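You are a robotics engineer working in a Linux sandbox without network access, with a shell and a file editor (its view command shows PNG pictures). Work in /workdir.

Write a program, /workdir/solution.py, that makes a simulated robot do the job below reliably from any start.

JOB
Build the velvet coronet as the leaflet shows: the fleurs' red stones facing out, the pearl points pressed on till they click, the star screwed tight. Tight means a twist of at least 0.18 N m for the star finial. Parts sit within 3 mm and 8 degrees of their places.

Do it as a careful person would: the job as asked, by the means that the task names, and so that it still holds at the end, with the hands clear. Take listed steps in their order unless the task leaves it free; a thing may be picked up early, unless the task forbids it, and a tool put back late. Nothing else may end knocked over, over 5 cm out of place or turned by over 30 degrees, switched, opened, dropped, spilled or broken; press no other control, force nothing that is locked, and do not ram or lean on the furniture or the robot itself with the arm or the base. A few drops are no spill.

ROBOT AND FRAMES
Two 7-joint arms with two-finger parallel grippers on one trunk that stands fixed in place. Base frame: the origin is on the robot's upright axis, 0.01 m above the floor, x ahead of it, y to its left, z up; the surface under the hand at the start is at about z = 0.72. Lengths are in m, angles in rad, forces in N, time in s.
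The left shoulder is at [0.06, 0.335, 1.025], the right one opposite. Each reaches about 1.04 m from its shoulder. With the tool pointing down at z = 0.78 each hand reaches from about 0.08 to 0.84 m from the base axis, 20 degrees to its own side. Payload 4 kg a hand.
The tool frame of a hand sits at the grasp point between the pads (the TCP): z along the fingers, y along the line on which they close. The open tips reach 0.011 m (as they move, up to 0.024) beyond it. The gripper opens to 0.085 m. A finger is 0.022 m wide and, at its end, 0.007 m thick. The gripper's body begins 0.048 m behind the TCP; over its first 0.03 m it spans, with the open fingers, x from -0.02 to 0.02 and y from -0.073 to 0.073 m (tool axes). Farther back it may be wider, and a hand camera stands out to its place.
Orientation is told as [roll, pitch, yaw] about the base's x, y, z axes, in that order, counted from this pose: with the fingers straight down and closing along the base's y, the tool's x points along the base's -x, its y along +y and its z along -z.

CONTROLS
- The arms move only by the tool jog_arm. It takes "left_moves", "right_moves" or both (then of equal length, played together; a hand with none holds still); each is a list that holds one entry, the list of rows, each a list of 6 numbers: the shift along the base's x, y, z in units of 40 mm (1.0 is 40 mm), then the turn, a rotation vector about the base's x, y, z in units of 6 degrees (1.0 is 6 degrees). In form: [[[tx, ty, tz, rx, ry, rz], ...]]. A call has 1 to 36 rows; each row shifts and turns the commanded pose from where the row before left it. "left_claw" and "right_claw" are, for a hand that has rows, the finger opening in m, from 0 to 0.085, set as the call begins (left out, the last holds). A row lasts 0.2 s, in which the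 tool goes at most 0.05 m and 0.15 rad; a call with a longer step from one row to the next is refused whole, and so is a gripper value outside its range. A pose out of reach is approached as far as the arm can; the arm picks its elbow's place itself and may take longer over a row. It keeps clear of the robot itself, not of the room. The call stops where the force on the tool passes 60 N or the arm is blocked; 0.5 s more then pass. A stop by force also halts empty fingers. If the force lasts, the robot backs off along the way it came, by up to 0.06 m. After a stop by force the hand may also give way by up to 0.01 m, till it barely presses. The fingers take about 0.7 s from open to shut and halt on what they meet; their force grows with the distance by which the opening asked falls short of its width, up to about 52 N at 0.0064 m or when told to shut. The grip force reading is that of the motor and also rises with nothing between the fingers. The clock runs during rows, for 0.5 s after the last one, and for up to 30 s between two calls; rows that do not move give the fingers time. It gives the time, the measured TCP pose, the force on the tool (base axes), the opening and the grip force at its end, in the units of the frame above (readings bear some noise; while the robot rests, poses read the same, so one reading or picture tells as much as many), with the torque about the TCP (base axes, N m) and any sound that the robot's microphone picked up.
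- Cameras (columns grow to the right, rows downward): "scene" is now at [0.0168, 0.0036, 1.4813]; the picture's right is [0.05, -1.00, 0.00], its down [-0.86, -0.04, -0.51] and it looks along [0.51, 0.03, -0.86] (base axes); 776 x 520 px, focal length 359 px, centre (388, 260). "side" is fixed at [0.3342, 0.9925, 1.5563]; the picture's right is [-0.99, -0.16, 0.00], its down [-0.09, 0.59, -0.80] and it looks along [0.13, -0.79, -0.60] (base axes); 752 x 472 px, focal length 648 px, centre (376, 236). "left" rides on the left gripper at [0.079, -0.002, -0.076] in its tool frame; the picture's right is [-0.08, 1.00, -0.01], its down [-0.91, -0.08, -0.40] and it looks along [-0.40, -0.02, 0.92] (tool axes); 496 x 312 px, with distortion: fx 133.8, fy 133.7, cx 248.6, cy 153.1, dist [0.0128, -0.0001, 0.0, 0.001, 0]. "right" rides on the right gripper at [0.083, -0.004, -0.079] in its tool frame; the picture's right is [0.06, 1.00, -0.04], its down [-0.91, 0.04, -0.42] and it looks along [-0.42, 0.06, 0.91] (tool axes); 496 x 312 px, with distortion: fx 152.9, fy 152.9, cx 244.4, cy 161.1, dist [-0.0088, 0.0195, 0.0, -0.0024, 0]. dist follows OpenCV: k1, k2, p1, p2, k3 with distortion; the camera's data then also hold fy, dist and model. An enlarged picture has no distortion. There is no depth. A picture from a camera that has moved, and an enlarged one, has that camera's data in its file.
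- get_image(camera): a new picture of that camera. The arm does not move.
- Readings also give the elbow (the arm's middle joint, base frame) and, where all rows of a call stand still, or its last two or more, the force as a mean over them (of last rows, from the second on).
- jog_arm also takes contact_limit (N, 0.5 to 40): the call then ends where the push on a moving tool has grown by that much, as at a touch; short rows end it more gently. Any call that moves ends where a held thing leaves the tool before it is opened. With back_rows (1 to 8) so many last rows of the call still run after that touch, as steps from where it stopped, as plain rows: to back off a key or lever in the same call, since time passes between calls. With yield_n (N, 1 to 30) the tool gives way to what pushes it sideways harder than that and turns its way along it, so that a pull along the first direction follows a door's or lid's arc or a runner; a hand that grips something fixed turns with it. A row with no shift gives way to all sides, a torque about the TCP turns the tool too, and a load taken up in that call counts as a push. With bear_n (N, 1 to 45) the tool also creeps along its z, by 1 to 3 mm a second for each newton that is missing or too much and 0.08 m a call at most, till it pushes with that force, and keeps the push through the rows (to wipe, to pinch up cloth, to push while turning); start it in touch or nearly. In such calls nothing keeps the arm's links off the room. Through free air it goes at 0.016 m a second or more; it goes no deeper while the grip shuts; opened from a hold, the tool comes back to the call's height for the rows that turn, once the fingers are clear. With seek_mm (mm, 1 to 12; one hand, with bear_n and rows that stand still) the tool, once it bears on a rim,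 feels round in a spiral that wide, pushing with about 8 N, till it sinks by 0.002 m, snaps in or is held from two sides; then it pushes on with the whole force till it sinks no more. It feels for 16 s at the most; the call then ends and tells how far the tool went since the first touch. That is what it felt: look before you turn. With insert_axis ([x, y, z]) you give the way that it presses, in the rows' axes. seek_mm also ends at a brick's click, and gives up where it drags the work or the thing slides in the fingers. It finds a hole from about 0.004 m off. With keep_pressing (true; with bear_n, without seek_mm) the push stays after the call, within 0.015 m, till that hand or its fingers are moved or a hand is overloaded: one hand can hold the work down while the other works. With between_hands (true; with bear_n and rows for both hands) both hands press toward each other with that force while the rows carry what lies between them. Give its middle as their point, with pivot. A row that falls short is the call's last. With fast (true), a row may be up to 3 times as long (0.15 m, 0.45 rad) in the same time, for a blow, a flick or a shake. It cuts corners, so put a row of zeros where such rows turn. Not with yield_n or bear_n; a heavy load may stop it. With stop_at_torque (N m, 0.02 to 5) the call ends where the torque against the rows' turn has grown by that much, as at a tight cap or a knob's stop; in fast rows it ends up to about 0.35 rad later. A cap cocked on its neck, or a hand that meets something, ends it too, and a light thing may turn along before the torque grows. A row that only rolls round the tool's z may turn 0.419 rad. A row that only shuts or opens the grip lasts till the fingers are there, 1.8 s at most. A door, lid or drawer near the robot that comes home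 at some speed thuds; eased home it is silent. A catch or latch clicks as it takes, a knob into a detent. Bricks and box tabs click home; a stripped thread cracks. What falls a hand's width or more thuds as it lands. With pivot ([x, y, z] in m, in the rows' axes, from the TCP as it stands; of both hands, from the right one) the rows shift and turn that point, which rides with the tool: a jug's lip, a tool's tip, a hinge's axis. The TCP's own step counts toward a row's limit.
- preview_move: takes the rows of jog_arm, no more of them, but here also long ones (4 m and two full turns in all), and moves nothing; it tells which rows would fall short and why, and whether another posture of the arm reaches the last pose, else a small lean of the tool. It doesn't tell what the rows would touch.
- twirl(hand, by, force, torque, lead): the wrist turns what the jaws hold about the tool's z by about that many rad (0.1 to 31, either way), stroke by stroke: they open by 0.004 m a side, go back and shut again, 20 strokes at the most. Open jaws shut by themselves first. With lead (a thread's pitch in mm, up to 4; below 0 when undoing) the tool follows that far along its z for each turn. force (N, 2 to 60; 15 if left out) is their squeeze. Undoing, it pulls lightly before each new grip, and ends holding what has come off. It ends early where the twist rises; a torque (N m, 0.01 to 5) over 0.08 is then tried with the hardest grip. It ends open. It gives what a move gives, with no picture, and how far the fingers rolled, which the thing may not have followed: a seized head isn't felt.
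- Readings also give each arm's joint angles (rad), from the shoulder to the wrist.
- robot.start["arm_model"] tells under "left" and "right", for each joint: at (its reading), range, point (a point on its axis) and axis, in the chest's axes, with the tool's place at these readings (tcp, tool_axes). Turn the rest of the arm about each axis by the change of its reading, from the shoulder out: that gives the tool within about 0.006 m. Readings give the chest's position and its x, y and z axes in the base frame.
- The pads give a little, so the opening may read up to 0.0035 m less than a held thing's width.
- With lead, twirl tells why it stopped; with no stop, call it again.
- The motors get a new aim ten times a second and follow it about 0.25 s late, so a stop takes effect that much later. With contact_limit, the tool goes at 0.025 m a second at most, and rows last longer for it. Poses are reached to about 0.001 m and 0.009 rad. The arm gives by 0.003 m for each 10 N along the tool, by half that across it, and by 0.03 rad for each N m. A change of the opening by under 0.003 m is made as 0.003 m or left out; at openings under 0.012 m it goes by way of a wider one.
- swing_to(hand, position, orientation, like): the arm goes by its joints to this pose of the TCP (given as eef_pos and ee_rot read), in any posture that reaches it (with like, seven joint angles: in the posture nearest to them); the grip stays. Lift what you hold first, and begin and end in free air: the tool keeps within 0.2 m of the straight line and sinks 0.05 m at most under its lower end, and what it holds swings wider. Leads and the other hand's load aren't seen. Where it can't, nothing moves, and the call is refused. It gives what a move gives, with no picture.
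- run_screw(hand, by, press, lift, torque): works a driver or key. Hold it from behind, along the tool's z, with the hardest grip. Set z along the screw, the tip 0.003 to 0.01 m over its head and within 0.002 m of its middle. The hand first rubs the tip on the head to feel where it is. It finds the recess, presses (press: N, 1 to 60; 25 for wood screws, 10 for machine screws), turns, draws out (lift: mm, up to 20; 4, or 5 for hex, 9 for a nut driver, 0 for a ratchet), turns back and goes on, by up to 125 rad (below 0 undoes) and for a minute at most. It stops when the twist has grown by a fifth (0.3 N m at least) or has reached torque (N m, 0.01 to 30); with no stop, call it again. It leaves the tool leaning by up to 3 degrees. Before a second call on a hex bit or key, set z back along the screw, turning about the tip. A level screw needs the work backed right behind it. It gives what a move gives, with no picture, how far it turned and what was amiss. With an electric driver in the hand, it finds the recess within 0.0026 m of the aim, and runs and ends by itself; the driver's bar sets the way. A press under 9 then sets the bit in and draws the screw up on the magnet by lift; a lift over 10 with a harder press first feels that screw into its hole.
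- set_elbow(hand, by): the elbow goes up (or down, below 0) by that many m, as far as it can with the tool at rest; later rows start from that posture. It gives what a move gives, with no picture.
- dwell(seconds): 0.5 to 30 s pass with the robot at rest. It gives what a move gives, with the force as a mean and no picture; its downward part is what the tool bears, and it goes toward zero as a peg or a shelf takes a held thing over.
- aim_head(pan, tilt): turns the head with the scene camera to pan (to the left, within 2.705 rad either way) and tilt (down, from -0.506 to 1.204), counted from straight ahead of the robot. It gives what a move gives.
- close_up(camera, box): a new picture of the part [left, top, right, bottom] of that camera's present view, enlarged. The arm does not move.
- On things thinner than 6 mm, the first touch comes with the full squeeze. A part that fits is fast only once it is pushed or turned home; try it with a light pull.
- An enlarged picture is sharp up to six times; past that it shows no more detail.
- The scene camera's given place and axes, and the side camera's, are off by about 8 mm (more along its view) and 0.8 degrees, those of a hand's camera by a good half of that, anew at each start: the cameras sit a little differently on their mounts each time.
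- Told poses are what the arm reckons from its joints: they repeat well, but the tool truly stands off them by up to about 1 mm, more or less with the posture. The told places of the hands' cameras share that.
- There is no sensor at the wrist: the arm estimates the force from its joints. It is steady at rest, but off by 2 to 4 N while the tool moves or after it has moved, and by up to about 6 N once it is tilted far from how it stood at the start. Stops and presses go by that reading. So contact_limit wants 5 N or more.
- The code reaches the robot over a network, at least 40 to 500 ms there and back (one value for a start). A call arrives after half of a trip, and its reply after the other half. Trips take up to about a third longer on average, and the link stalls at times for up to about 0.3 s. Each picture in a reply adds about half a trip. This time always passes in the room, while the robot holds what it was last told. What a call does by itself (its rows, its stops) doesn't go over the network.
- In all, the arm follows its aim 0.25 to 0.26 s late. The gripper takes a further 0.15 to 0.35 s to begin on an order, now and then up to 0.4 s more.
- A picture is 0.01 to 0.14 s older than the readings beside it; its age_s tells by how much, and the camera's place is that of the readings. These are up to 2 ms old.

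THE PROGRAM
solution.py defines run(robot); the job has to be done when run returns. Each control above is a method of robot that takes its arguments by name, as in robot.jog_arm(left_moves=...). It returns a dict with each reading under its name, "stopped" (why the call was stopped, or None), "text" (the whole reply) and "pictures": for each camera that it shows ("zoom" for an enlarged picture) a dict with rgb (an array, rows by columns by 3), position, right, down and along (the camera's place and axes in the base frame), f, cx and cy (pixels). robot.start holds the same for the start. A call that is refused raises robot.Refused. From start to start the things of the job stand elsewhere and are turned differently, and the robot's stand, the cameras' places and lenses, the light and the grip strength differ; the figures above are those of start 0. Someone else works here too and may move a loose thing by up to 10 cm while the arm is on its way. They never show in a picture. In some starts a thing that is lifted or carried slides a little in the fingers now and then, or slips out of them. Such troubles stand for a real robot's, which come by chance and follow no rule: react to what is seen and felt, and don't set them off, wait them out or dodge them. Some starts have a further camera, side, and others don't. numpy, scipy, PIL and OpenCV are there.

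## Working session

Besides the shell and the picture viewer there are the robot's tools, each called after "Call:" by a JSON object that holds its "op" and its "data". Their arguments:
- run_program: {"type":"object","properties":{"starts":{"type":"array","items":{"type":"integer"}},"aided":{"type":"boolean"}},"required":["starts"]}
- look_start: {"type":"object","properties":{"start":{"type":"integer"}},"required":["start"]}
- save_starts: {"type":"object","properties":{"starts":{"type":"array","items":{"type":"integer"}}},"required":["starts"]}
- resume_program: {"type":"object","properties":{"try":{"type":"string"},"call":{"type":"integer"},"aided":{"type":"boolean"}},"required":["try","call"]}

Start 0 reads:
clock: 0.0
left_eef_pos: [0.5243, 0.1413, 1.0227]
left_ee_rot: [0.0, 0.0, 0.0]
left_force: [0.0, 0.0, 0.0]
left_ft_torque: [0.0, 0.0, 0.0]
left_opening: 0.085
left_grip_force: 0.1
left_joint angles: [0.021, 0.559, -0.639, 1.286, 0.326, 1.4, 2.499]
left_elbow: [0.2799, 0.332, 1.384]
right_eef_pos: [0.4613, -0.289, 1.0166]
right_ee_rot: [0.004, -0.002, -0.003]
right_force: [0.0, 0.0, 0.0]
right_ft_torque: [0.0, 0.0, 0.0]
right_opening: 0.085
right_grip_force: 0.1
right_joint angles: [-0.75, 0.723, -1.527, 1.63, 0.723, 1.494, 2.311]
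right_elbow: [0.252, -0.5251, 1.3451]
chest position: [0.0001, -0.0001, 1.0249]
chest axes: [[1.0, -0.0003, 0.0], [0.0003, 1.0, 0.0], [0.0, 0.0, 1.0]]
head pan, tilt: [0.051, 1.033]
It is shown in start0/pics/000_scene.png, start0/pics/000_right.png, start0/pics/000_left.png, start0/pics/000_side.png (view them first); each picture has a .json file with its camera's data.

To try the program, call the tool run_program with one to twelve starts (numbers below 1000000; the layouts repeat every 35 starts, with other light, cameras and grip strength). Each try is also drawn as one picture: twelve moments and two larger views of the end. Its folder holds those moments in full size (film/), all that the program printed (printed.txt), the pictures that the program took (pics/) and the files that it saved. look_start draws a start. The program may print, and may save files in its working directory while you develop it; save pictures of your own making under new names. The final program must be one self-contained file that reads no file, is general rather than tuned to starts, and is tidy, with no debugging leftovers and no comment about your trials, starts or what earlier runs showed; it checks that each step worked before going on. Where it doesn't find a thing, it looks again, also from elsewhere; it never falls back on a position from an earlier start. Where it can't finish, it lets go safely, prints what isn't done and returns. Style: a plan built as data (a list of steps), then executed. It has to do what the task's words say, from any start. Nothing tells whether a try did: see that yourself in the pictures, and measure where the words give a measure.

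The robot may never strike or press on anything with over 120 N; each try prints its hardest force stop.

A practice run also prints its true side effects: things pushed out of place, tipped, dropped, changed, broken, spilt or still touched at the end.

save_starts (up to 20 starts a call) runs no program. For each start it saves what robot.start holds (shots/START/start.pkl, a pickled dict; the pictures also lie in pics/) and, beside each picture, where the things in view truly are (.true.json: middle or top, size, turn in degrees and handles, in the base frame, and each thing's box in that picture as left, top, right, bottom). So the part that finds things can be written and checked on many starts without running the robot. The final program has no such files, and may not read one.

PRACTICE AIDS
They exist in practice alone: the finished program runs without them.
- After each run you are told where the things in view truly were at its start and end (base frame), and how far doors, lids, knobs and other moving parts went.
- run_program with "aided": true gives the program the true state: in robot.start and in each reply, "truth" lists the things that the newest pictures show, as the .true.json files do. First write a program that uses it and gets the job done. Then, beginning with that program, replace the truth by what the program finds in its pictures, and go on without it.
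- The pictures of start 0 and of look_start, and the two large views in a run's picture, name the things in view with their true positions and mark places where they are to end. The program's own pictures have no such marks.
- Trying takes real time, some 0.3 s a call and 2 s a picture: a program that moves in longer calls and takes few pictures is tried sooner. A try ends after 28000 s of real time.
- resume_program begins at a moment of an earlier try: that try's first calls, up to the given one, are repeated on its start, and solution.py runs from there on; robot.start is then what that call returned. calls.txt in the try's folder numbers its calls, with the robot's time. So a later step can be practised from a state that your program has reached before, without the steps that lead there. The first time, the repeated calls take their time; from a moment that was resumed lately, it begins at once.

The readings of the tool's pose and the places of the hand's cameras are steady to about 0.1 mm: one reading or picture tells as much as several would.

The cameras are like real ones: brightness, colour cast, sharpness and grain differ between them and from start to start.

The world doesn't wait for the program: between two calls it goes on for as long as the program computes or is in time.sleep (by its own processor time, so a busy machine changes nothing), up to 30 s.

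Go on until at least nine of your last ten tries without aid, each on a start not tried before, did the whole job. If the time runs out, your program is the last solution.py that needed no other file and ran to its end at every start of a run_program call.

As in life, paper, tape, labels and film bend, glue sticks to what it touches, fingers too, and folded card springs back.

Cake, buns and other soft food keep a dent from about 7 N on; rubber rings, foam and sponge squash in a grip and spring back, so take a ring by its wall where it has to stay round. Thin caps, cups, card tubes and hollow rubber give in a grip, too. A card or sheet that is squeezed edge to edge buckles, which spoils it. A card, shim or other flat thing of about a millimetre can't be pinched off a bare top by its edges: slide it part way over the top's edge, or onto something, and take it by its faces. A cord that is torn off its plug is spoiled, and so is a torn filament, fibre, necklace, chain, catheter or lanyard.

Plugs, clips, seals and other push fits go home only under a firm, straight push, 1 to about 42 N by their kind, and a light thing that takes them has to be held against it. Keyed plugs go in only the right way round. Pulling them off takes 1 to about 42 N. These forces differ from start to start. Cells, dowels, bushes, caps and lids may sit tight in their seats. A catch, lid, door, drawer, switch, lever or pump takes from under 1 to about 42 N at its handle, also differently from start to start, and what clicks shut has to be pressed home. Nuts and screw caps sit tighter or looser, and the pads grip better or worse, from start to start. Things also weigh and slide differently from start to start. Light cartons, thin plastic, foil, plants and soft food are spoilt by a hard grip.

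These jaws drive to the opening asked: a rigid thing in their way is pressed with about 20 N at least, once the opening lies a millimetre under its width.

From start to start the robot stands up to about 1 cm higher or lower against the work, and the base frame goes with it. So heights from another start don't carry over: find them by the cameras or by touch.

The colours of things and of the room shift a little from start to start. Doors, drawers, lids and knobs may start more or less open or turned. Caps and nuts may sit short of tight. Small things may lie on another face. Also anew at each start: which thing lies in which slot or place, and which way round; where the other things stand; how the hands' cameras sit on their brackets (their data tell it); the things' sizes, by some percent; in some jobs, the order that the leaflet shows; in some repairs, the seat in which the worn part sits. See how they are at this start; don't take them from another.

```bash
cd /workdir; ls -laR . | head -50; cat start0/pics/*.json
```

```text
.:
total 16
drwxr-xr-x  4 agent agent 4096 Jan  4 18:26 .
drwxr-xr-x 22 root  root  4096 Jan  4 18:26 ..
drwxr-xr-x  2 agent agent 4096 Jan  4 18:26 pics
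drwxr-xr-x  3 agent agent 4096 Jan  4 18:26 start0

./pics:
total 8
drwxr-xr-x 2 agent agent 4096 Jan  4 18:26 .
drwxr-xr-x 4 agent agent 4096 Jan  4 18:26 ..

./start0:
total 12
drwxr-xr-x 3 agent agent 4096 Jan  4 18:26 .
drwxr-xr-x 4 agent agent 4096 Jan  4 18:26 ..
drwxr-xr-x 2 agent agent 4096 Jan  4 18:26 pics

./start0/pics:
total 1608
drwxr-xr-x 2 agent agent   4096 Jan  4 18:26 .
drwxr-xr-x 3 agent agent   4096 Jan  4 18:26 ..
-rw-r--r-- 1 agent agent    272 Jan  1  1970 000_left.json
-rw-r--r-- 1 agent agent 239681 Jan  1  1970 000_left.png
-rw-r--r-- 1 agent agent    274 Jan  1  1970 000_right.json
-rw-r--r-- 1 agent agent 225556 Jan  1  1970 000_right.png
-rw-r--r-- 1 agent agent    197 Jan  1  1970 000_scene.json
-rw-r--r-- 1 agent agent 565325 Jan  1  1970 000_scene.png
-rw-r--r-- 1 agent agent    198 Jan  1  1970 000_side.json
-rw-r--r-- 1 agent agent 581274 Jan  1  1970 000_side.png
{"position": [0.4474, 0.1376, 1.0976], "right": [0.0832, 0.9964, 0.0142], "down": [0.9118, -0.0819, 0.4023], "along": [0.402, -0.0205, -0.9154], "f": 133.8, "cx": 248.6, "cy": 153.1, "fy": 133.7, "dist": [0.0128, -0.0001, 0.0, 0.001, 0], "model": "radial", "age_s": 0.055}{"position": [0.3775, -0.2945, 1.0953], "right": [-0.0562, 0.9976, 0.0409], "down": [0.9039, 0.0334, 0.4266], "along": [0.4241, 0.061, -0.9035], "f": 152.9, "cx": 244.4, "cy": 161.1, "fy": 152.9, "dist": [-0.0088, 0.0195, 0.0, -0.0024, 0], "model": "radial", "age_s": 0.049}{"position": [0.0168, 0.0036, 1.4813], "right": [0.0496, -0.9988, 0.0], "down": [-0.858, -0.0426, -0.5119], "along": [0.5113, 0.0254, -0.8591], "f": 358.6, "cx": 388.0, "cy": 260.0, "age_s": 0.022}{"position": [0.3342, 0.9925, 1.5563], "right": [-0.9875, -0.1574, 0.0], "down": [-0.0937, 0.588, -0.8034], "along": [0.1265, -0.7934, -0.5955], "f":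 648.4, "cx": 376.0, "cy": 236.0, "age_s": 0.071}
```

View /workdir/start0/pics/000_scene.png

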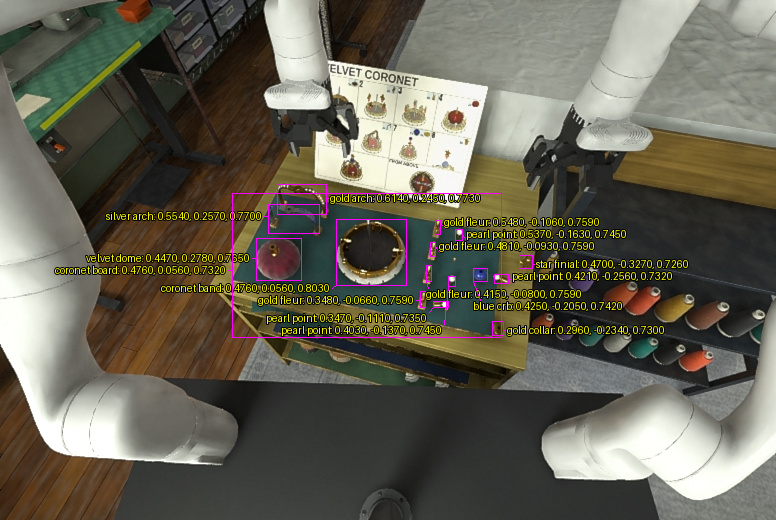

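View /workdir/start0/pics/000_right.png

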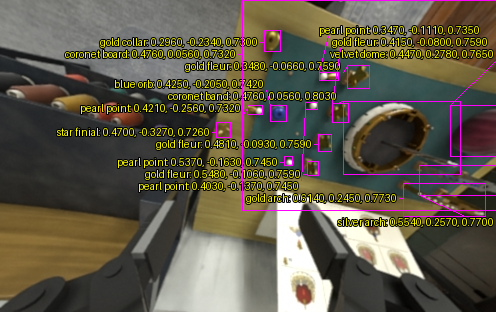

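View /workdir/start0/pics/000_left.png

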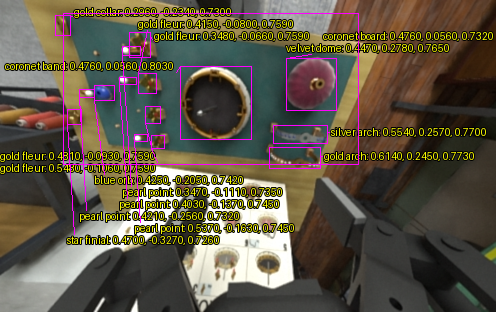

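View /workdir/start0/pics/000_side.png

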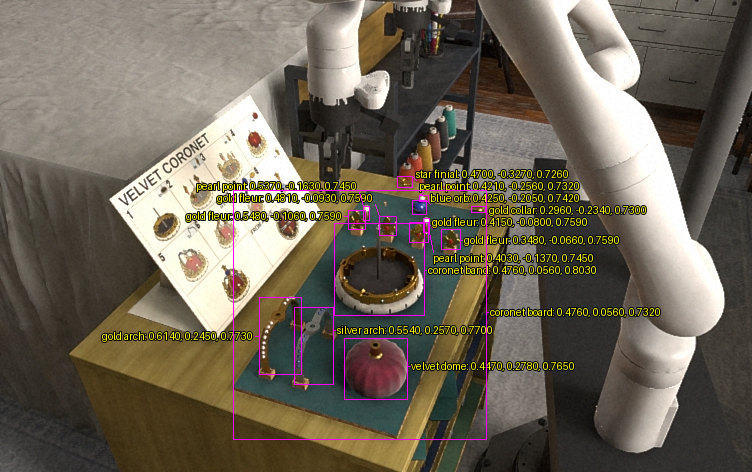

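Call:
{"op": "save_starts", "data": {"starts": [0,1,2,3,4,5,6,7,8,9,10,11,12,13,14,15,16,17,18,19]}}

```text
shots/0: start.pkl, pics/000_scene.true.json, pics/000_right.true.json, pics/000_left.true.json, pics/000_side.true.json
shots/1: start.pkl, pics/000_scene.true.json, pics/000_right.true.json, pics/000_left.true.json, pics/000_side.true.json
shots/2: start.pkl, pics/000_scene.true.json, pics/000_right.true.json, pics/000_left.true.json, pics/000_side.true.json
shots/3: start.pkl, pics/000_scene.true.json, pics/000_right.true.json, pics/000_left.true.json, pics/000_side.true.json
shots/4: start.pkl, pics/000_scene.true.json, pics/000_right.true.json, pics/000_left.true.json, pics/000_side.true.json
shots/5: start.pkl, pics/000_scene.true.json, pics/000_right.true.json, pics/000_left.true.json, pics/000_side.true.json
shots/6: start.pkl, pics/000_scene.true.json, pics/000_right.true.json, pics/000_left.true.json, pics/000_side.true.json
shots/7: start.pkl, pics/000_scene.true.json, pics/000_right.true.json, pics/000_left.true.json, pics/000_side.true.json
shots/8: start.pkl, pics/000_scene.true.json, pics/000_right.true.json, pics/000_left.true.json, pics/000_side.true.json
shots/9: start.pkl, pics/000_scene.true.json, pics/000_right.true.json, pics/000_left.true.json, pics/000_side.true.json
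shots/10: start.pkl, pics/000_scene.true.json, pics/000_right.true.json, pics/000_left.true.json, pics/000_side.true.json
shots/11: start.pkl, pics/000_scene.true.json, pics/000_right.true.json, pics/000_left.true.json, pics/000_side.true.json
shots/12: start.pkl, pics/000_scene.true.json, pics/000_right.true.json, pics/000_left.true.json, pics/000_side.true.json
shots/13: start.pkl, pics/000_scene.true.json, pics/000_right.true.json, pics/000_left.true.json, pics/000_side.true.json
shots/14: start.pkl, pics/000_scene.true.json, pics/000_right.true.json, pics/000_left.true.json, pics/000_side.true.json
shots/15: start.pkl, pics/000_scene.true.json, pics/000_right.true.json, pics/000_left.true.json, pics/000_side.true.json
shots/16: start.pkl, pics/000_scene.true.json, pics/000_right.true.json, pics/000_left.true.json, pics/000_side.true.json
shots/17: start.pkl, pics/000_scene.true.json, pics/000_right.true.json, pics/000_left.true.json, pics/000_side.true.json
shots/18: start.pkl, pics/000_scene.true.json, pics/000_right.true.json, pics/000_left.true.json, pics/000_side.true.json
shots/19: start.pkl, pics/000_scene.true.json, pics/000_right.true.json, pics/000_left.true.json, pics/000_side.true.json
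```

```bash
cd /workdir; nproc; free -g; python3 -c "import cv2,scipy,numpy,sys;print(cv2.__version__,scipy.__version__,numpy.__version__,sys.version)"; pip list 2>/dev/null | head -80
```

```text
2
               total        used        free      shared  buff/cache   available
Mem:               3           0           3           0           0           3
Swap:              0           0           0
4.12.0 1.16.1 2.3.5 3.13.15 (main, Aug  5 2026, 12:25:43) [GCC 15.3.0]
```

```bash
cd /workdir; cat shots/0/pics/000_scene.true.json; echo; python3 -c "
import pickle
d=pickle.load(open('shots/0/start.pkl','rb'))
for k,v in d.items():
    if k=='pictures':
        for c,p in v.items(): print(c,{a:(b.shape if a=='rgb' else b) for a,b in p.items()})
    else: print(k,repr(v))
"; ls shots/*/pics | head -30; python3 -c "help('modules')" 2>/dev/null | tail -70; which gcc g++
```

```text
{"time_s": 0.0, "things": [{"name": "coronet band", "centre": [0.476, 0.056, 0.803], "size": [0.168, 0.168, 0.148], "yaw": -101.0, "tilt": 0, "foot_top_z": [0.729, 0.876], "box": [336, 219, 406, 285]}, {"name": "velvet dome", "centre": [0.447, 0.278, 0.765], "size": [0.104, 0.104, 0.074], "yaw": -101.0, "tilt": 0, "foot_top_z": [0.729, 0.802], "box": [256, 238, 301, 280]}, {"name": "silver arch", "centre": [0.554, 0.257, 0.77], "size": [0.122, 0.024, 0.083], "yaw": -101.0, "tilt": 0, "foot_top_z": [0.729, 0.811], "box": [268, 204, 319, 233]}, {"name": "gold arch", "centre": [0.614, 0.245, 0.773], "size": [0.122, 0.024, 0.088], "yaw": -101.0, "tilt": 0, "foot_top_z": [0.729, 0.817], "box": [277, 184, 326, 214]}, {"name": "gold fleur", "centre": [0.348, -0.066, 0.759], "size": [0.008, 0.039, 0.059], "yaw": 82.0, "tilt": 0, "foot_top_z": [0.73, 0.789], "box": [420, 291, 425, 307]}, {"name": "gold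 fleur", "centre": [0.415, -0.08, 0.759], "size": [0.008, 0.039, 0.059], "yaw": 79.0, "tilt": 0, "foot_top_z": [0.73, 0.789], "box": [426, 265, 431, 281]}, {"name": "gold fleur", "centre": [0.481, -0.093, 0.759], "size": [0.008, 0.039, 0.059], "yaw": 79.0, "tilt": 0, "foot_top_z": [0.73, 0.789], "box": [430, 242, 435, 256]}, {"name": "gold fleur", "centre": [0.548, -0.106, 0.759], "size": [0.008, 0.039, 0.059], "yaw": 79.0, "tilt": 0, "foot_top_z": [0.73, 0.789], "box": [435, 220, 440, 234]}, {"name": "gold collar", "centre": [0.296, -0.234, 0.73], "size": [0.03, 0.03, 0.009], "yaw": 133.0, "tilt": 28, "foot_top_z": [0.715, 0.744], "box": [492, 321, 503, 335]}, {"name": "blue orb", "centre": [0.425, -0.205, 0.742], "size": [0.031, 0.031, 0.026], "yaw": -101.0, "tilt": 0, "foot_top_z": [0.729, 0.755], "box": [473, 268, 487, 281]}, {"name": "pearl point", "centre": [0.347, -0.111, 0.735], "size": [0.014, 0.014, 0.033], "yaw": 94.0, "tilt": 88, "foot_top_z": [0.728, 0.742], "box": [433, 301, 448, 307]}, {"name": "pearl point", "centre": [0.403, -0.137, 0.745], "size": [0.014, 0.014, 0.033], "yaw": -101.0, "tilt": 0, "foot_top_z": [0.729, 0.762], "box": [448, 276, 455, 286]}, {"name": "pearl point", "centre": [0.421, -0.256, 0.732], "size": [0.014, 0.014, 0.033], "yaw": -102.0, "tilt": 69, "foot_top_z": [0.719, 0.744], "box": [494, 274, 508, 283]}, {"name": "pearl point", "centre": [0.537, -0.163, 0.745], "size": [0.014, 0.014, 0.033], "yaw": -101.0, "tilt": 0, "foot_top_z": [0.729, 0.762], "box": [455, 229, 462, 240]}, {"name": "star finial", "centre": [0.47, -0.327, 0.726], "size": [0.032, 0.015, 0.037], "yaw": -119.0, "tilt": 100, "foot_top_z": [0.714, 0.739], "box": [519, 255, 532, 268]}, {"name": "coronet board", "centre": [0.476, 0.056, 0.732], "size": [0.623, 0.283, 0.024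], "yaw": -101.0, "tilt": 0, "foot_top_z": [0.72, 0.744], "box": [232, 193, 501, 337]}]}
stopped None
text 'clock: 0.0\nleft_eef_pos: [0.5243, 0.1413, 1.0227]\nleft_ee_rot: [0.0, 0.0, 0.0]\nleft_force: [0.0, 0.0, 0.0]\nleft_ft_torque: [0.0, 0.0, 0.0]\nleft_opening: 0.085\nleft_grip_force: 0.1\nleft_joint angles: [0.021, 0.559, -0.639, 1.286, 0.326, 1.4, 2.499]\nleft_elbow: [0.2799, 0.332, 1.384]\nright_eef_pos: [0.4613, -0.289, 1.0166]\nright_ee_rot: [0.004, -0.002, -0.003]\nright_force: [0.0, 0.0, 0.0]\nright_ft_torque: [0.0, 0.0, 0.0]\nright_opening: 0.085\nright_grip_force: 0.1\nright_joint angles: [-0.75, 0.723, -1.527, 1.63, 0.723, 1.494, 2.311]\nright_elbow: [0.252, -0.5251, 1.3451]\nchest position: [0.0001, -0.0001, 1.0249]\nchest axes: [[1.0, -0.0003, 0.0], [0.0003, 1.0, 0.0], [0.0, 0.0, 1.0]]\nhead pan, tilt: [0.051, 1.033]'
clock 0.0
left_eef_pos [0.5243, 0.1413, 1.0227]
left_ee_rot [0.0, 0.0, 0.0]
left_force [0.0, 0.0, 0.0]
left_ft_torque [0.0, 0.0, 0.0]
left_opening 0.085
left_grip_force 0.1
left_joint angles [0.021, 0.559, -0.639, 1.286, 0.326, 1.4, 2.499]
left_elbow [0.2799, 0.332, 1.384]
right_eef_pos [0.4613, -0.289, 1.0166]
right_ee_rot [0.004, -0.002, -0.003]
right_force [0.0, 0.0, 0.0]
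right_ft_torque [0.0, 0.0, 0.0]
right_opening 0.085
right_grip_force 0.1
right_joint angles [-0.75, 0.723, -1.527, 1.63, 0.723, 1.494, 2.311]
right_elbow [0.252, -0.5251, 1.3451]
chest position [0.0001, -0.0001, 1.0249]
chest axes [[1.0, -0.0003, 0.0], [0.0003, 1.0, 0.0], [0.0, 0.0, 1.0]]
head pan, tilt [0.051, 1.033]
scene {'position': array([0.0168, 0.0036, 1.4813]), 'right': array([ 0.0496, -0.9988,  0.    ]), 'down': array([-0.858 , -0.0426, -0.5119]), 'along': array([ 0.5113,  0.0254, -0.8591]), 'f': 358.6, 'cx': 388.0, 'cy': 260.0, 'age_s': 0.022, 'rgb': (520, 776, 3)}
right {'position': array([ 0.3775, -0.2945,  1.0953]), 'right': array([-0.0562,  0.9976,  0.0409]), 'down': array([0.9039, 0.0334, 0.4266]), 'along': array([ 0.4241,  0.061 , -0.9035]), 'f': 152.9, 'cx': 244.4, 'cy': 161.1, 'fy': 152.9, 'dist': array([-0.0088,  0.0195,  0.    , -0.0024,  0.    ]), 'model': 'radial', 'age_s': 0.049, 'rgb': (312, 496, 3)}
left {'position': array([0.4474, 0.1376, 1.0976]), 'right': array([0.0832, 0.9964, 0.0142]), 'down': array([ 0.9118, -0.0819,  0.4023]), 'along': array([ 0.402 , -0.0205, -0.9154]), 'f': 133.8, 'cx': 248.6, 'cy': 153.1, 'fy': 133.7, 'dist': array([ 0.0128, -0.0001,  0.    ,  0.001 ,  0.    ]), 'model': 'radial', 'age_s': 0.055, 'rgb': (312, 496, 3)}
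side {'position': array([0.3342, 0.9925, 1.5563]), 'right': array([-0.9875, -0.1574,  0.    ]), 'down': array([-0.0937,  0.588 , -0.8034]), 'along': array([ 0.1265, -0.7934, -0.5955]), 'f': 648.4, 'cx': 376.0, 'cy': 236.0, 'age_s': 0.071, 'rgb': (472, 752, 3)}
arm_model {'left': {'at': [0.02147, 0.55833, -0.63879, 1.28666, 0.32585, 1.4001, 2.49966], 'range': [[-3.05433, 3.05433], [-2.19911, 2.19911], [-3.05433, 3.05433], [0.03491, 2.53073], [-3.05433, 3.05433], [-2.04204, 2.04204], [-3.05433, 3.05433]], 'point': [[0.06, 0.33, -0.1284], [0.0601, 0.3354, 0.0], [0.1717, 0.3394, 0.1784], [0.2798, 0.3319, 0.3589], [0.4411, 0.204, 0.3253], [0.5246, 0.1415, 0.3073], [0.5244, 0.1413, 0.1398]], 'axis': [[0.0, 0.0, -1.0], [0.0214, 0.9998, 0.0], [0.5297, -0.0113, 0.8481], [0.5228, 0.7918, -0.3159], [0.7897, -0.5894, -0.1705], [0.5981, 0.8014, -0.0005], [-0.0008, 0.0, -1.0]], 'slides': [False, False, False, False, False, False, False], 'tcp': [0.5243, 0.1413, -0.0022], 'tool_axes': [[-1.0, -0.0008, 0.0008], [-0.0008, 1.0, 0.0], [-0.0008, 0.0, -1.0]]}, 'right': {'at': [-0.74979, 0.72187, -1.52786, 1.63014, 0.72309, 1.49365, 2.31029], 'range': [[-3.05433, 3.05433], [-2.19911, 2.19911], [-3.05433, 3.05433], [0.03491, 2.53073], [-3.05433, 3.05433], [-2.04204, 2.04204], [-3.05433, 3.05433]], 'point': [[0.06, -0.33, -0.1284], [0.0563, -0.3339, 0.0], [0.1537, -0.4333, 0.1579], [0.2522, -0.5246, 0.32], [0.3894, -0.368, 0.309], [0.4608, -0.2901, 0.3013], [0.4611, -0.2894, 0.1339]], 'axis': [[0.0, 0.0, 1.0], [0.6815, 0.7318, 0.0], [-0.4836, 0.4504, -0.7505], [-0.5195, 0.5424, 0.6602], [-0.6745, -0.7347, 0.0728], [-0.7366, 0.6763, 0.0004], [-0.0026, -0.0034, 1.0]], 'slides': [False, False, False, False, False, False, False], 'tcp': [0.4614, -0.2889, -0.0082], 'tool_axes': [[-1.0, 0.0033, -0.0026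], [0.0033, 1.0, 0.0034], [0.0026, 0.0034, -1.0]]}}
shots/0/pics:
000_left.json
000_left.png
000_left.true.json
000_right.json
000_right.png
000_right.true.json
000_scene.json
000_scene.png
000_scene.true.json
000_side.json
000_side.png
000_side.true.json

shots/1/pics:
000_left.json
000_left.png
000_left.true.json
000_right.json
000_right.png
000_right.true.json
000_scene.json
000_scene.png
000_scene.true.json
000_side.json
000_side.png
000_side.true.json

shots/10/pics:
000_left.json
_blake2             _testclinic_limited gettext             shlex
_bz2                _testexternalinspection glfw                shutil
_codecs             _testimportmultiple glob                signal
_codecs_cn          _testinternalcapi   graphlib            site
_codecs_hk          _testlimitedcapi    grp                 smtplib
_codecs_iso2022     _testmultiphase     gzip                socket
_codecs_jp          _testsinglephase    hashlib             socketserver
_codecs_kr          _thread             heapq               sqlite3
_codecs_tw          _threading_local    hmac                sre_compile
_collections        _tokenize           html                sre_constants
_collections_abc    _tracemalloc        http                sre_parse
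_colorize           _typing             idlelib             ssl
_compat_pickle      _uuid               imaplib             stat
_compression        _warnings           importlib           statistics
_contextvars        _weakref            importlib_resources string
_csv                _weakrefset         inspect             stringprep
_ctypes             _xxtestfuzz         io                  struct
_ctypes_test        _zoneinfo           ipaddress           subprocess
_curses             abc                 itertools           symtable
_curses_panel       absl                json                sys
_datetime           antigravity         keyword             sysconfig
_dbm                argparse            linecache           syslog
_decimal            array               locale              tabnanny
_elementtree        ast                 logging             tarfile
_functools          asyncio             lzma                tempfile
_gdbm               atexit              mailbox             termios
_hashlib            base64              marshal             test
_heapq              bdb                 math                textwrap
_imp                binascii            mimetypes           this
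_interpchannels     bisect              mmap                threading
_interpqueues       builtins            modulefinder        time
_interpreters       bz2                 mujoco              timeit
_io                 cProfile            multiprocessing     tkinter
_ios_support        calendar            netrc               token
_json               cmath               ntpath              tokenize
_locale             cmd                 nturl2path          tomllib
_lsprof             code                numbers             trace
_lzma               codecs              numpy               traceback
_markupbase         codeop              opcode              tracemalloc
_md5                collections         operator            tty
_multibytecodec     colorsys            optparse            turtle
_multiprocessing    compileall          os                  turtledemo
_opcode             concurrent          pathlib             types
_opcode_metadata    configparser        pdb                 typing
_operator           contextlib          pickle              typing_extensions
_osx_support        contextvars         pickletools         unicodedata
_pickle             copy                pkgutil             unittest
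_posixshmem         copyreg             platform            urllib
_posixsubprocess    csv                 plistlib            uuid
_py_abc             ctypes              poplib              venv
_pydatetime         curses              posix               warnings
_pydecimal          cv2                 posixpath           wave
_pyio               dataclasses         pprint              weakref
_pylong             datetime            profile             webbrowser
_pyrepl             dbm                 pstats              wsgiref
_queue              decimal             pty                 xml
_random             difflib             pwd                 xmlrpc
_sha1               dis                 py_compile          xxlimited
_sha2               doctest             pyclbr              xxlimited_35
_sha3               email               pydoc               xxsubtype
_signal             encodings           pydoc_data          zipapp
_sitebuiltins       ensurepip           pyexpat             zipfile
_socket             enum                queue               zipimport
_sqlite3            errno               quopri              zipp
_sre                etils               random              zlib
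_ssl                faulthandler        re                  zoneinfo

Enter any module name to get more help.  Or, type "modules spam" to search
for modules whose name or summary contain the string "spam".
which: no gcc in (/usr/local/sbin:/usr/local/bin:/usr/sbin:/usr/bin:/sbin:/bin)
which: no g++ in (/usr/local/sbin:/usr/local/bin:/usr/sbin:/usr/bin:/sbin:/bin)
```

```bash
cd /workdir; mkdir -p view; python3 -c "
import cv2,numpy as np
ims=[cv2.imread(f'shots/{i}/pics/000_scene.png')[40:400,150:630] for i in range(12)]
cv2.imwrite('view/a.png',np.vstack([np.hstack(ims[i*4:i*4+4]) for i in range(3)]))
"
```

```text
(no output)
```

View /workdir/view/a.png

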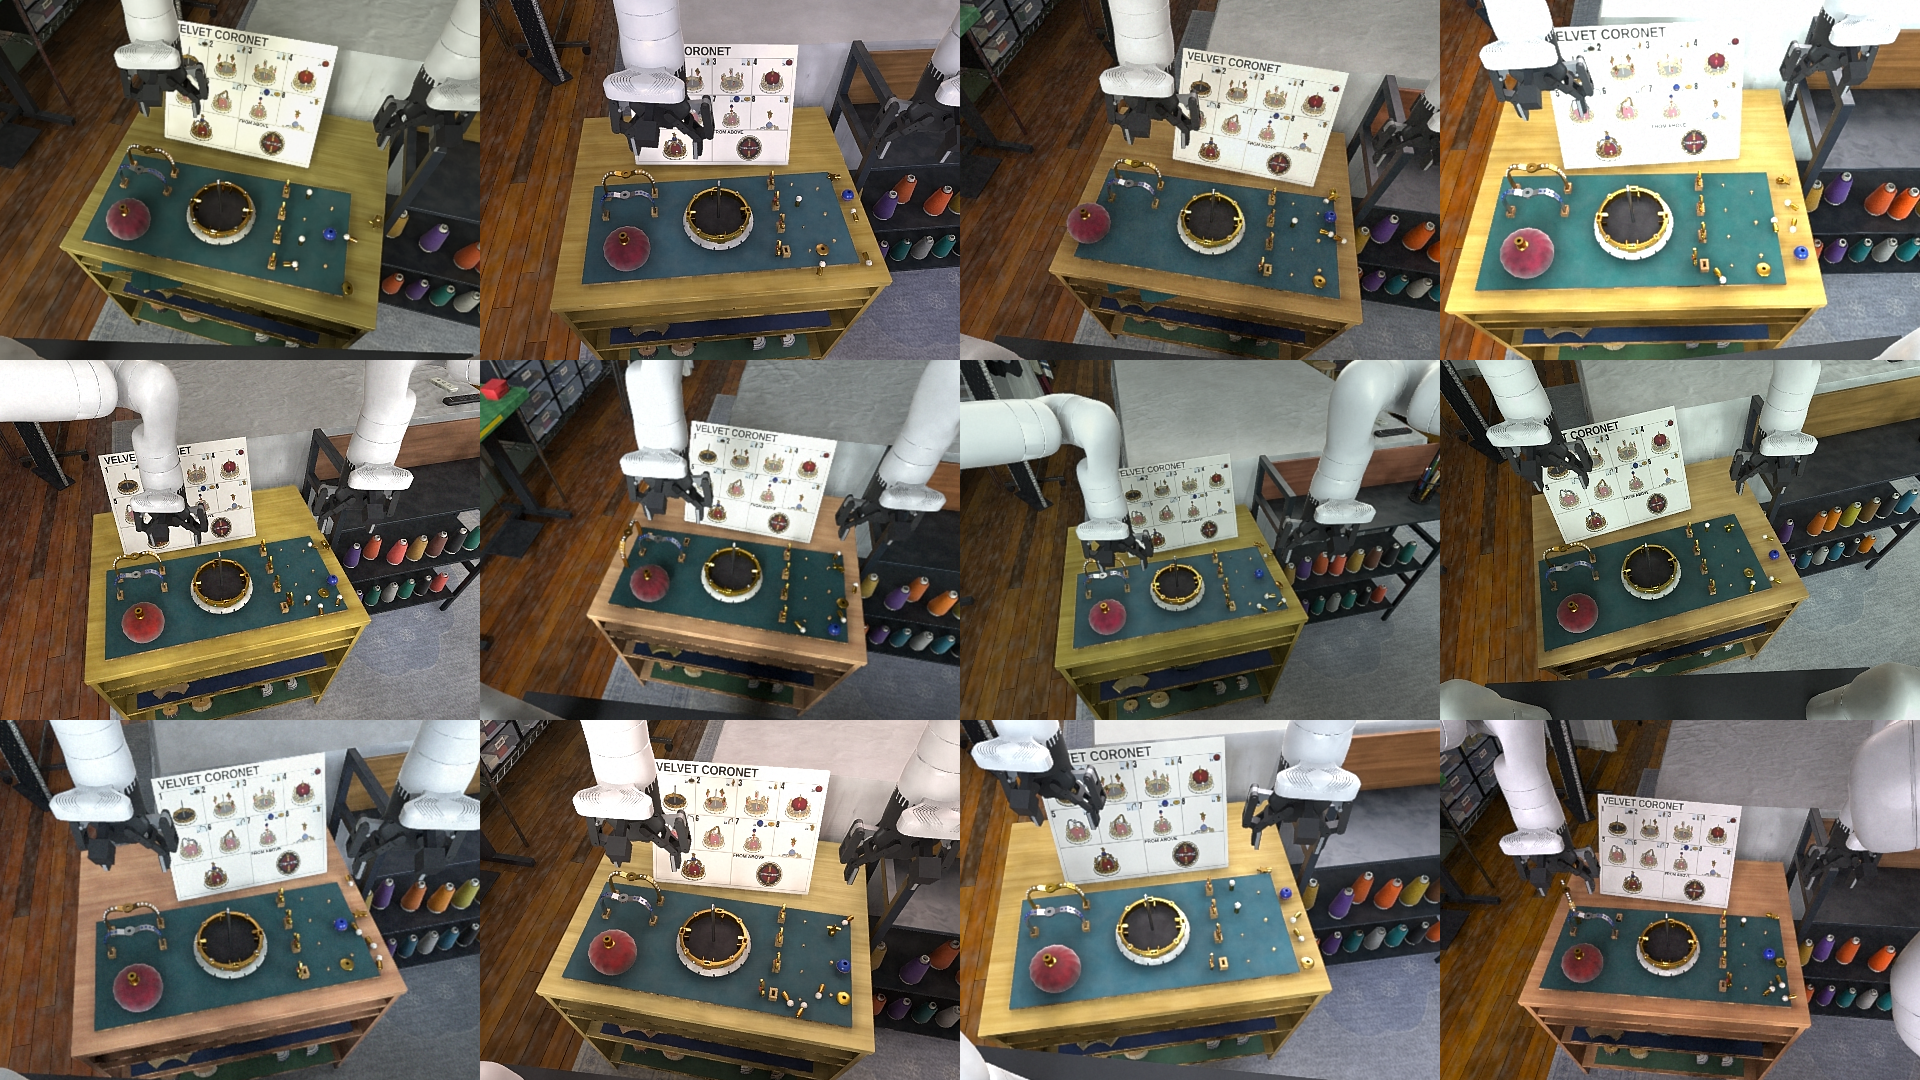

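```bash
cd /workdir; cat > tab.py <<'E'
import json,numpy as np,glob,sys,pickle
for s in map(int,sys.argv[1:]):
    th={}
    T=json.load(open(f'shots/{s}/pics/000_scene.true.json'))['things']
    b=[t for t in T if t['name']=='coronet board'][0]
    a=np.radians(b['yaw']); R=np.array([[np.cos(a),np.sin(a)],[-np.sin(a),np.cos(a)]])
    d=pickle.load(open(f'shots/{s}/start.pkl','rb'))
    print('start',s,b['centre'],b['yaw'],b['size'],b['foot_top_z'],list(d['pictures']),len(T))
    for t in T:
        if t is b: continue
        p=R@(np.array(t['centre'][:2])-b['centre'][:2])
        print('   %-13s %5d %5d z%3d sz%s yaw%4d tilt%4d %s'%(t['name'],p[0]*1000,p[1]*1000,round((t['centre'][2]-b['foot_top_z'][0])*1000),[int(round(x*1000)) for x in t['size']],(t['yaw']-b['yaw']+180)%360-180,t['tilt'],[round((z-b['foot_top_z'][0])*1000) for z in t['foot_top_z']]))
E
python3 tab.py 0 1 2 3 4 5 6 7 8 9 10 11
```

```text
start 0 [0.476, 0.056, 0.732] -101.0 [0.623, 0.283, 0.024] [0.72, 0.744] ['scene', 'right', 'left', 'side'] 16
   coronet band      0     0 z 83 sz[168, 168, 148] yaw   0 tilt   0 [9, 156]
   velvet dome    -212   -70 z 45 sz[104, 104, 74] yaw   0 tilt   0 [9, 82]
   silver arch    -212    38 z 50 sz[122, 24, 83] yaw   0 tilt   0 [9, 91]
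   gold arch      -211    99 z 53 sz[122, 24, 88] yaw   0 tilt   0 [9, 97]
   gold fleur      144  -102 z 39 sz[8, 39, 59] yaw-177 tilt   0 [10, 69]
   gold fleur      145   -33 z 39 sz[8, 39, 59] yaw-180 tilt   0 [10, 69]
   gold fleur      145    33 z 39 sz[8, 39, 59] yaw-180 tilt   0 [10, 69]
   gold fleur      145   101 z 39 sz[8, 39, 59] yaw-180 tilt   0 [10, 69]
   gold collar     319  -121 z 10 sz[30, 30, 9] yaw-126 tilt  28 [-5, 24]
   blue orb        265     0 z 22 sz[31, 31, 26] yaw   0 tilt   0 [9, 35]
   pearl point     188   -94 z 15 sz[14, 14, 33] yaw-165 tilt  88 [8, 22]
   pearl point     203   -34 z 25 sz[14, 14, 33] yaw   0 tilt   0 [9, 42]
   pearl point     316     5 z 12 sz[14, 14, 33] yaw  -1 tilt  69 [-1, 24]
   pearl point     203   101 z 25 sz[14, 14, 33] yaw   0 tilt   0 [9, 42]
   star finial     377    67 z  6 sz[32, 15, 37] yaw -18 tilt 100 [-6, 19]
start 1 [0.554, 0.046, 0.744] -80.0 [0.624, 0.284, 0.024] [0.732, 0.756] ['scene', 'right', 'left', 'side'] 16
   coronet band      0     0 z 82 sz[168, 168, 148] yaw   0 tilt   0 [8, 156]
   velvet dome    -212   -70 z 45 sz[104, 104, 74] yaw   0 tilt   0 [8, 82]
   silver arch    -212    38 z 50 sz[122, 24, 83] yaw   0 tilt   0 [8, 91]
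   gold arch      -211    99 z 53 sz[122, 24, 88] yaw   0 tilt   0 [8, 97]
   gold fleur      123  -105 z 38 sz[8, 39, 60] yaw 172 tilt   0 [8, 68]
   gold fleur      145   -34 z 39 sz[8, 39, 60] yaw-180 tilt   0 [9, 69]
   gold fleur      144    33 z 39 sz[8, 39, 60] yaw-180 tilt   0 [9, 69]
   gold fleur      145   101 z 39 sz[8, 39, 60] yaw-180 tilt   0 [9, 69]
   gold collar     232  -103 z 13 sz[30, 30, 9] yaw -81 tilt   0 [8, 18]
   blue orb        338    49 z 13 sz[31, 31, 26] yaw  92 tilt   0 [0, 26]
   pearl point     331  -133 z  7 sz[14, 14, 33] yaw  94 tilt  88 [-1, 14]
   pearl point     218  -150 z 12 sz[14, 14, 33] yaw -72 tilt  69 [-3, 26]
   pearl point     203    33 z 25 sz[14, 14, 33] yaw   0 tilt   0 [8, 42]
   pearl point     341    -6 z  7 sz[14, 14, 33] yaw -89 tilt  88 [-1, 14]
   star finial     319   118 z 10 sz[32, 15, 37] yaw -86 tilt  81 [0, 21]
start 2 [0.487, 0.019, 0.75] -94.0 [0.646, 0.294, 0.024] [0.737, 0.762] ['scene', 'right', 'left', 'side'] 16
   coronet band      0     0 z 86 sz[174, 174, 153] yaw   0 tilt   0 [9, 163]
   velvet dome    -308   -57 z 47 sz[108, 108, 76] yaw-140 tilt   0 [9, 86]
   silver arch    -220    39 z 52 sz[126, 24, 86] yaw   0 tilt   0 [9, 95]
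   gold arch      -219   102 z 55 sz[126, 24, 92] yaw   0 tilt   0 [9, 101]
   gold fleur      131  -106 z 40 sz[8, 40, 62] yaw 170 tilt   0 [9, 71]
   gold fleur      150   -34 z 41 sz[8, 40, 62] yaw-180 tilt   0 [10, 72]
   gold fleur      150    35 z 41 sz[8, 40, 62] yaw-180 tilt   0 [10, 72]
   gold fleur      149   105 z 41 sz[8, 40, 62] yaw-180 tilt   0 [10, 72]
   gold collar     275  -112 z 14 sz[31, 31, 10] yaw  39 tilt   0 [9, 19]
   blue orb        304    72 z 23 sz[32, 32, 27] yaw 138 tilt   0 [9, 37]
   pearl point     296    24 z 16 sz[14, 14, 34] yaw 169 tilt  88 [9, 24]
   pearl point     332    14 z 12 sz[14, 14, 34] yaw   0 tilt 115 [-2, 25]
   pearl point     211    35 z 27 sz[14, 14, 34] yaw   0 tilt   0 [9, 44]
   pearl point     306   134 z 16 sz[14, 14, 34] yaw  43 tilt  88 [9, 24]
   star finial     324   158 z  7 sz[34, 16, 39] yaw  13 tilt 100 [-6, 20]
start 3 [0.45, 0.024, 0.745] -94.0 [0.62, 0.282, 0.023] [0.733, 0.757] ['scene', 'right', 'left', 'side'] 16
   coronet band      0     0 z 82 sz[167, 167, 147] yaw   0 tilt   0 [9, 156]
   velvet dome    -211   -68 z 45 sz[103, 103, 73] yaw   0 tilt   0 [9, 82]
   silver arch    -211    39 z 50 sz[121, 23, 82] yaw   0 tilt   0 [9, 91]
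   gold arch      -210   100 z 53 sz[121, 23, 88] yaw   0 tilt   0 [9, 97]
   gold fleur      123   -93 z 38 sz[8, 39, 59] yaw-180 tilt   0 [9, 68]
   gold fleur      143   -35 z 39 sz[8, 39, 59] yaw-180 tilt   0 [10, 69]
   gold fleur      144    33 z 39 sz[8, 39, 59] yaw-180 tilt   0 [10, 69]
   gold fleur      145   100 z 39 sz[8, 39, 59] yaw-180 tilt   0 [10, 69]
   gold collar     265  -112 z 13 sz[30, 30, 9] yaw 127 tilt   0 [9, 18]
   blue orb        348   -78 z 13 sz[31, 31, 26] yaw -47 tilt   0 [0, 27]
   pearl point     175  -125 z 15 sz[14, 14, 33] yaw 119 tilt  88 [8, 22]
   pearl point     305    -9 z 15 sz[14, 14, 33] yaw -90 tilt  88 [8, 22]
   pearl point     347    -9 z  7 sz[14, 14, 33] yaw  70 tilt  88 [-1, 14]
   pearl point     353    44 z  7 sz[14, 14, 33] yaw -43 tilt  88 [-1, 14]
   star finial     349   115 z  6 sz[32, 15, 37] yaw 108 tilt 100 [-6, 19]
start 4 [0.577, 0.05, 0.734] -76.0 [0.648, 0.295, 0.025] [0.722, 0.747] ['scene', 'right', 'left', 'side'] 16
   coronet band      0     0 z 86 sz[175, 175, 154] yaw   0 tilt   0 [9, 163]
   velvet dome    -221   -73 z 47 sz[108, 108, 76] yaw   0 tilt   0 [9, 86]
   silver arch    -220    39 z 52 sz[127, 25, 86] yaw   0 tilt   0 [9, 95]
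   gold arch      -220   103 z 55 sz[127, 25, 92] yaw   0 tilt   0 [9, 101]
   gold fleur      166   -98 z 40 sz[8, 40, 62] yaw-172 tilt   0 [9, 71]
   gold fleur      149   -35 z 41 sz[8, 40, 62] yaw-180 tilt   0 [10, 72]
   gold fleur      150    35 z 41 sz[8, 40, 62] yaw-180 tilt   0 [10, 72]
   gold fleur      150   105 z 41 sz[8, 40, 62] yaw-180 tilt   0 [10, 72]
   gold collar     277   -83 z 14 sz[31, 31, 10] yaw   0 tilt   0 [9, 19]
   blue orb        313   -52 z 23 sz[32, 32, 27] yaw -34 tilt   0 [9, 37]
   pearl point     218  -102 z 26 sz[14, 14, 35] yaw  51 tilt   0 [9, 44]
   pearl point     306  -116 z 16 sz[14, 14, 35] yaw-125 tilt  88 [8, 23]
   pearl point     246  -133 z 16 sz[14, 14, 35] yaw-103 tilt  88 [8, 23]
   pearl point     312    95 z 16 sz[14, 14, 35] yaw -43 tilt  88 [8, 23]
   star finial     358    94 z  6 sz[34, 16, 39] yaw  14 tilt 100 [-7, 19]
start 5 [0.535, 0.011, 0.739] -95.0 [0.654, 0.297, 0.025] [0.727, 0.751] ['scene', 'right', 'left', 'side'] 16
   coronet band      0     0 z 86 sz[176, 176, 155] yaw   0 tilt   0 [9, 164]
   velvet dome    -222   -75 z 47 sz[109, 109, 77] yaw   0 tilt   0 [9, 86]
   silver arch    -223    37 z 52 sz[128, 25, 87] yaw   0 tilt   0 [9, 95]
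   gold arch      -312    40 z 55 sz[128, 25, 93] yaw -91 tilt   0 [9, 101]
   gold fleur      152  -106 z 41 sz[8, 41, 62] yaw-180 tilt   0 [10, 72]
   gold fleur      152   -33 z 41 sz[8, 41, 62] yaw-180 tilt   0 [10, 72]
   gold fleur      151    37 z 41 sz[8, 41, 62] yaw-180 tilt   0 [10, 72]
   gold fleur      151   108 z 41 sz[8, 41, 62] yaw-180 tilt   0 [10, 72]
   gold collar     315   -30 z 13 sz[32, 32, 10] yaw   1 tilt   0 [9, 18]
   blue orb        287  -119 z 22 sz[32, 32, 28] yaw 157 tilt   0 [9, 36]
   pearl point     310   -74 z 15 sz[14, 14, 35] yaw 115 tilt  88 [8, 23]
   pearl point     202  -124 z 15 sz[14, 14, 35] yaw 134 tilt  88 [8, 23]
   pearl point     355    34 z  6 sz[14, 14, 35] yaw 166 tilt  88 [-4, 17]
   pearl point     303   138 z 15 sz[14, 14, 35] yaw-118 tilt  88 [8, 23]
   star finial     306    93 z 15 sz[34, 16, 39] yaw-136 tilt 100 [2, 28]
start 6 [0.674, 0.041, 0.733] -79.0 [0.65, 0.295, 0.025] [0.721, 0.746] ['scene', 'right', 'left', 'side'] 16
   coronet band      0     0 z 86 sz[175, 175, 154] yaw   0 tilt   0 [9, 163]
   velvet dome    -221   -71 z 47 sz[108, 108, 77] yaw   0 tilt   0 [9, 86]
   silver arch    -221    40 z 52 sz[127, 25, 86] yaw   0 tilt   0 [9, 95]
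   gold arch      -221   105 z 55 sz[127, 25, 92] yaw   0 tilt   0 [9, 101]
   gold fleur      138  -100 z 40 sz[8, 40, 62] yaw-178 tilt   0 [9, 71]
   gold fleur      150   -36 z 41 sz[8, 40, 62] yaw-180 tilt   0 [10, 72]
   gold fleur      151    34 z 41 sz[8, 40, 62] yaw-180 tilt   0 [10, 72]
   gold fleur      152   105 z 41 sz[8, 40, 62] yaw-180 tilt   0 [10, 72]
   gold collar     332   -52 z 10 sz[32, 32, 10] yaw  87 tilt  31 [-2, 23]
   blue orb        277    -1 z 23 sz[32, 32, 28] yaw   0 tilt   0 [9, 36]
   pearl point     240  -133 z 16 sz[14, 14, 35] yaw -55 tilt  88 [8, 23]
   pearl point     280   -95 z 16 sz[14, 14, 35] yaw  -8 tilt  88 [8, 23]
   pearl point     309  -126 z 16 sz[14, 14, 35] yaw-147 tilt  88 [8, 23]
   pearl point     349    93 z  7 sz[14, 14, 35] yaw -73 tilt  88 [-2, 16]
   star finial     338   153 z  6 sz[34, 16, 39] yaw  69 tilt 100 [-7, 19]Traceback (most recent call last):
  File "/workdir/tab.py", line 5, in <module>
    b=[t for t in T if t['name']=='coronet board'][0]
      ~~~~~~~~~~~~~~~~~~~~~~~~~~~~~~~~~~~~~~~~~~~~^^^
IndexError: list index out of range
```

```bash
cd /workdir; cat > solution.py <<'E'
import numpy as np, pickle
def run(robot):
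    print(robot.start.get('truth'))
    r=robot.jog_arm(left_moves=[[[-0.2,0.8,0,0,0,0]]*9])
    print(r['text']); print(r.keys(), r['pictures'].keys())
    robot.get_image(camera='scene')
    for box in ([310,55,495,215],[315,70,405,135],[400,75,490,140],[310,115,400,180],[390,120,480,185],[320,145,460,210],[326,210,416,290],[245,175,345,285],[410,210,540,340]):
        r=robot.close_up(camera='scene',box=box)
        print({k:(v.shape if k=='rgb' else v) for k,v in r['pictures']['zoom'].items()})
    for box in ([320,225,440,320],[245,285,420,405],[335,170,495,265],[110,95,310,320]):
        r=robot.close_up(camera='side',box=box)
        print({k:(v.shape if k=='rgb' else v) for k,v in r['pictures']['zoom'].items()})
E
```

```text
(no output)
```

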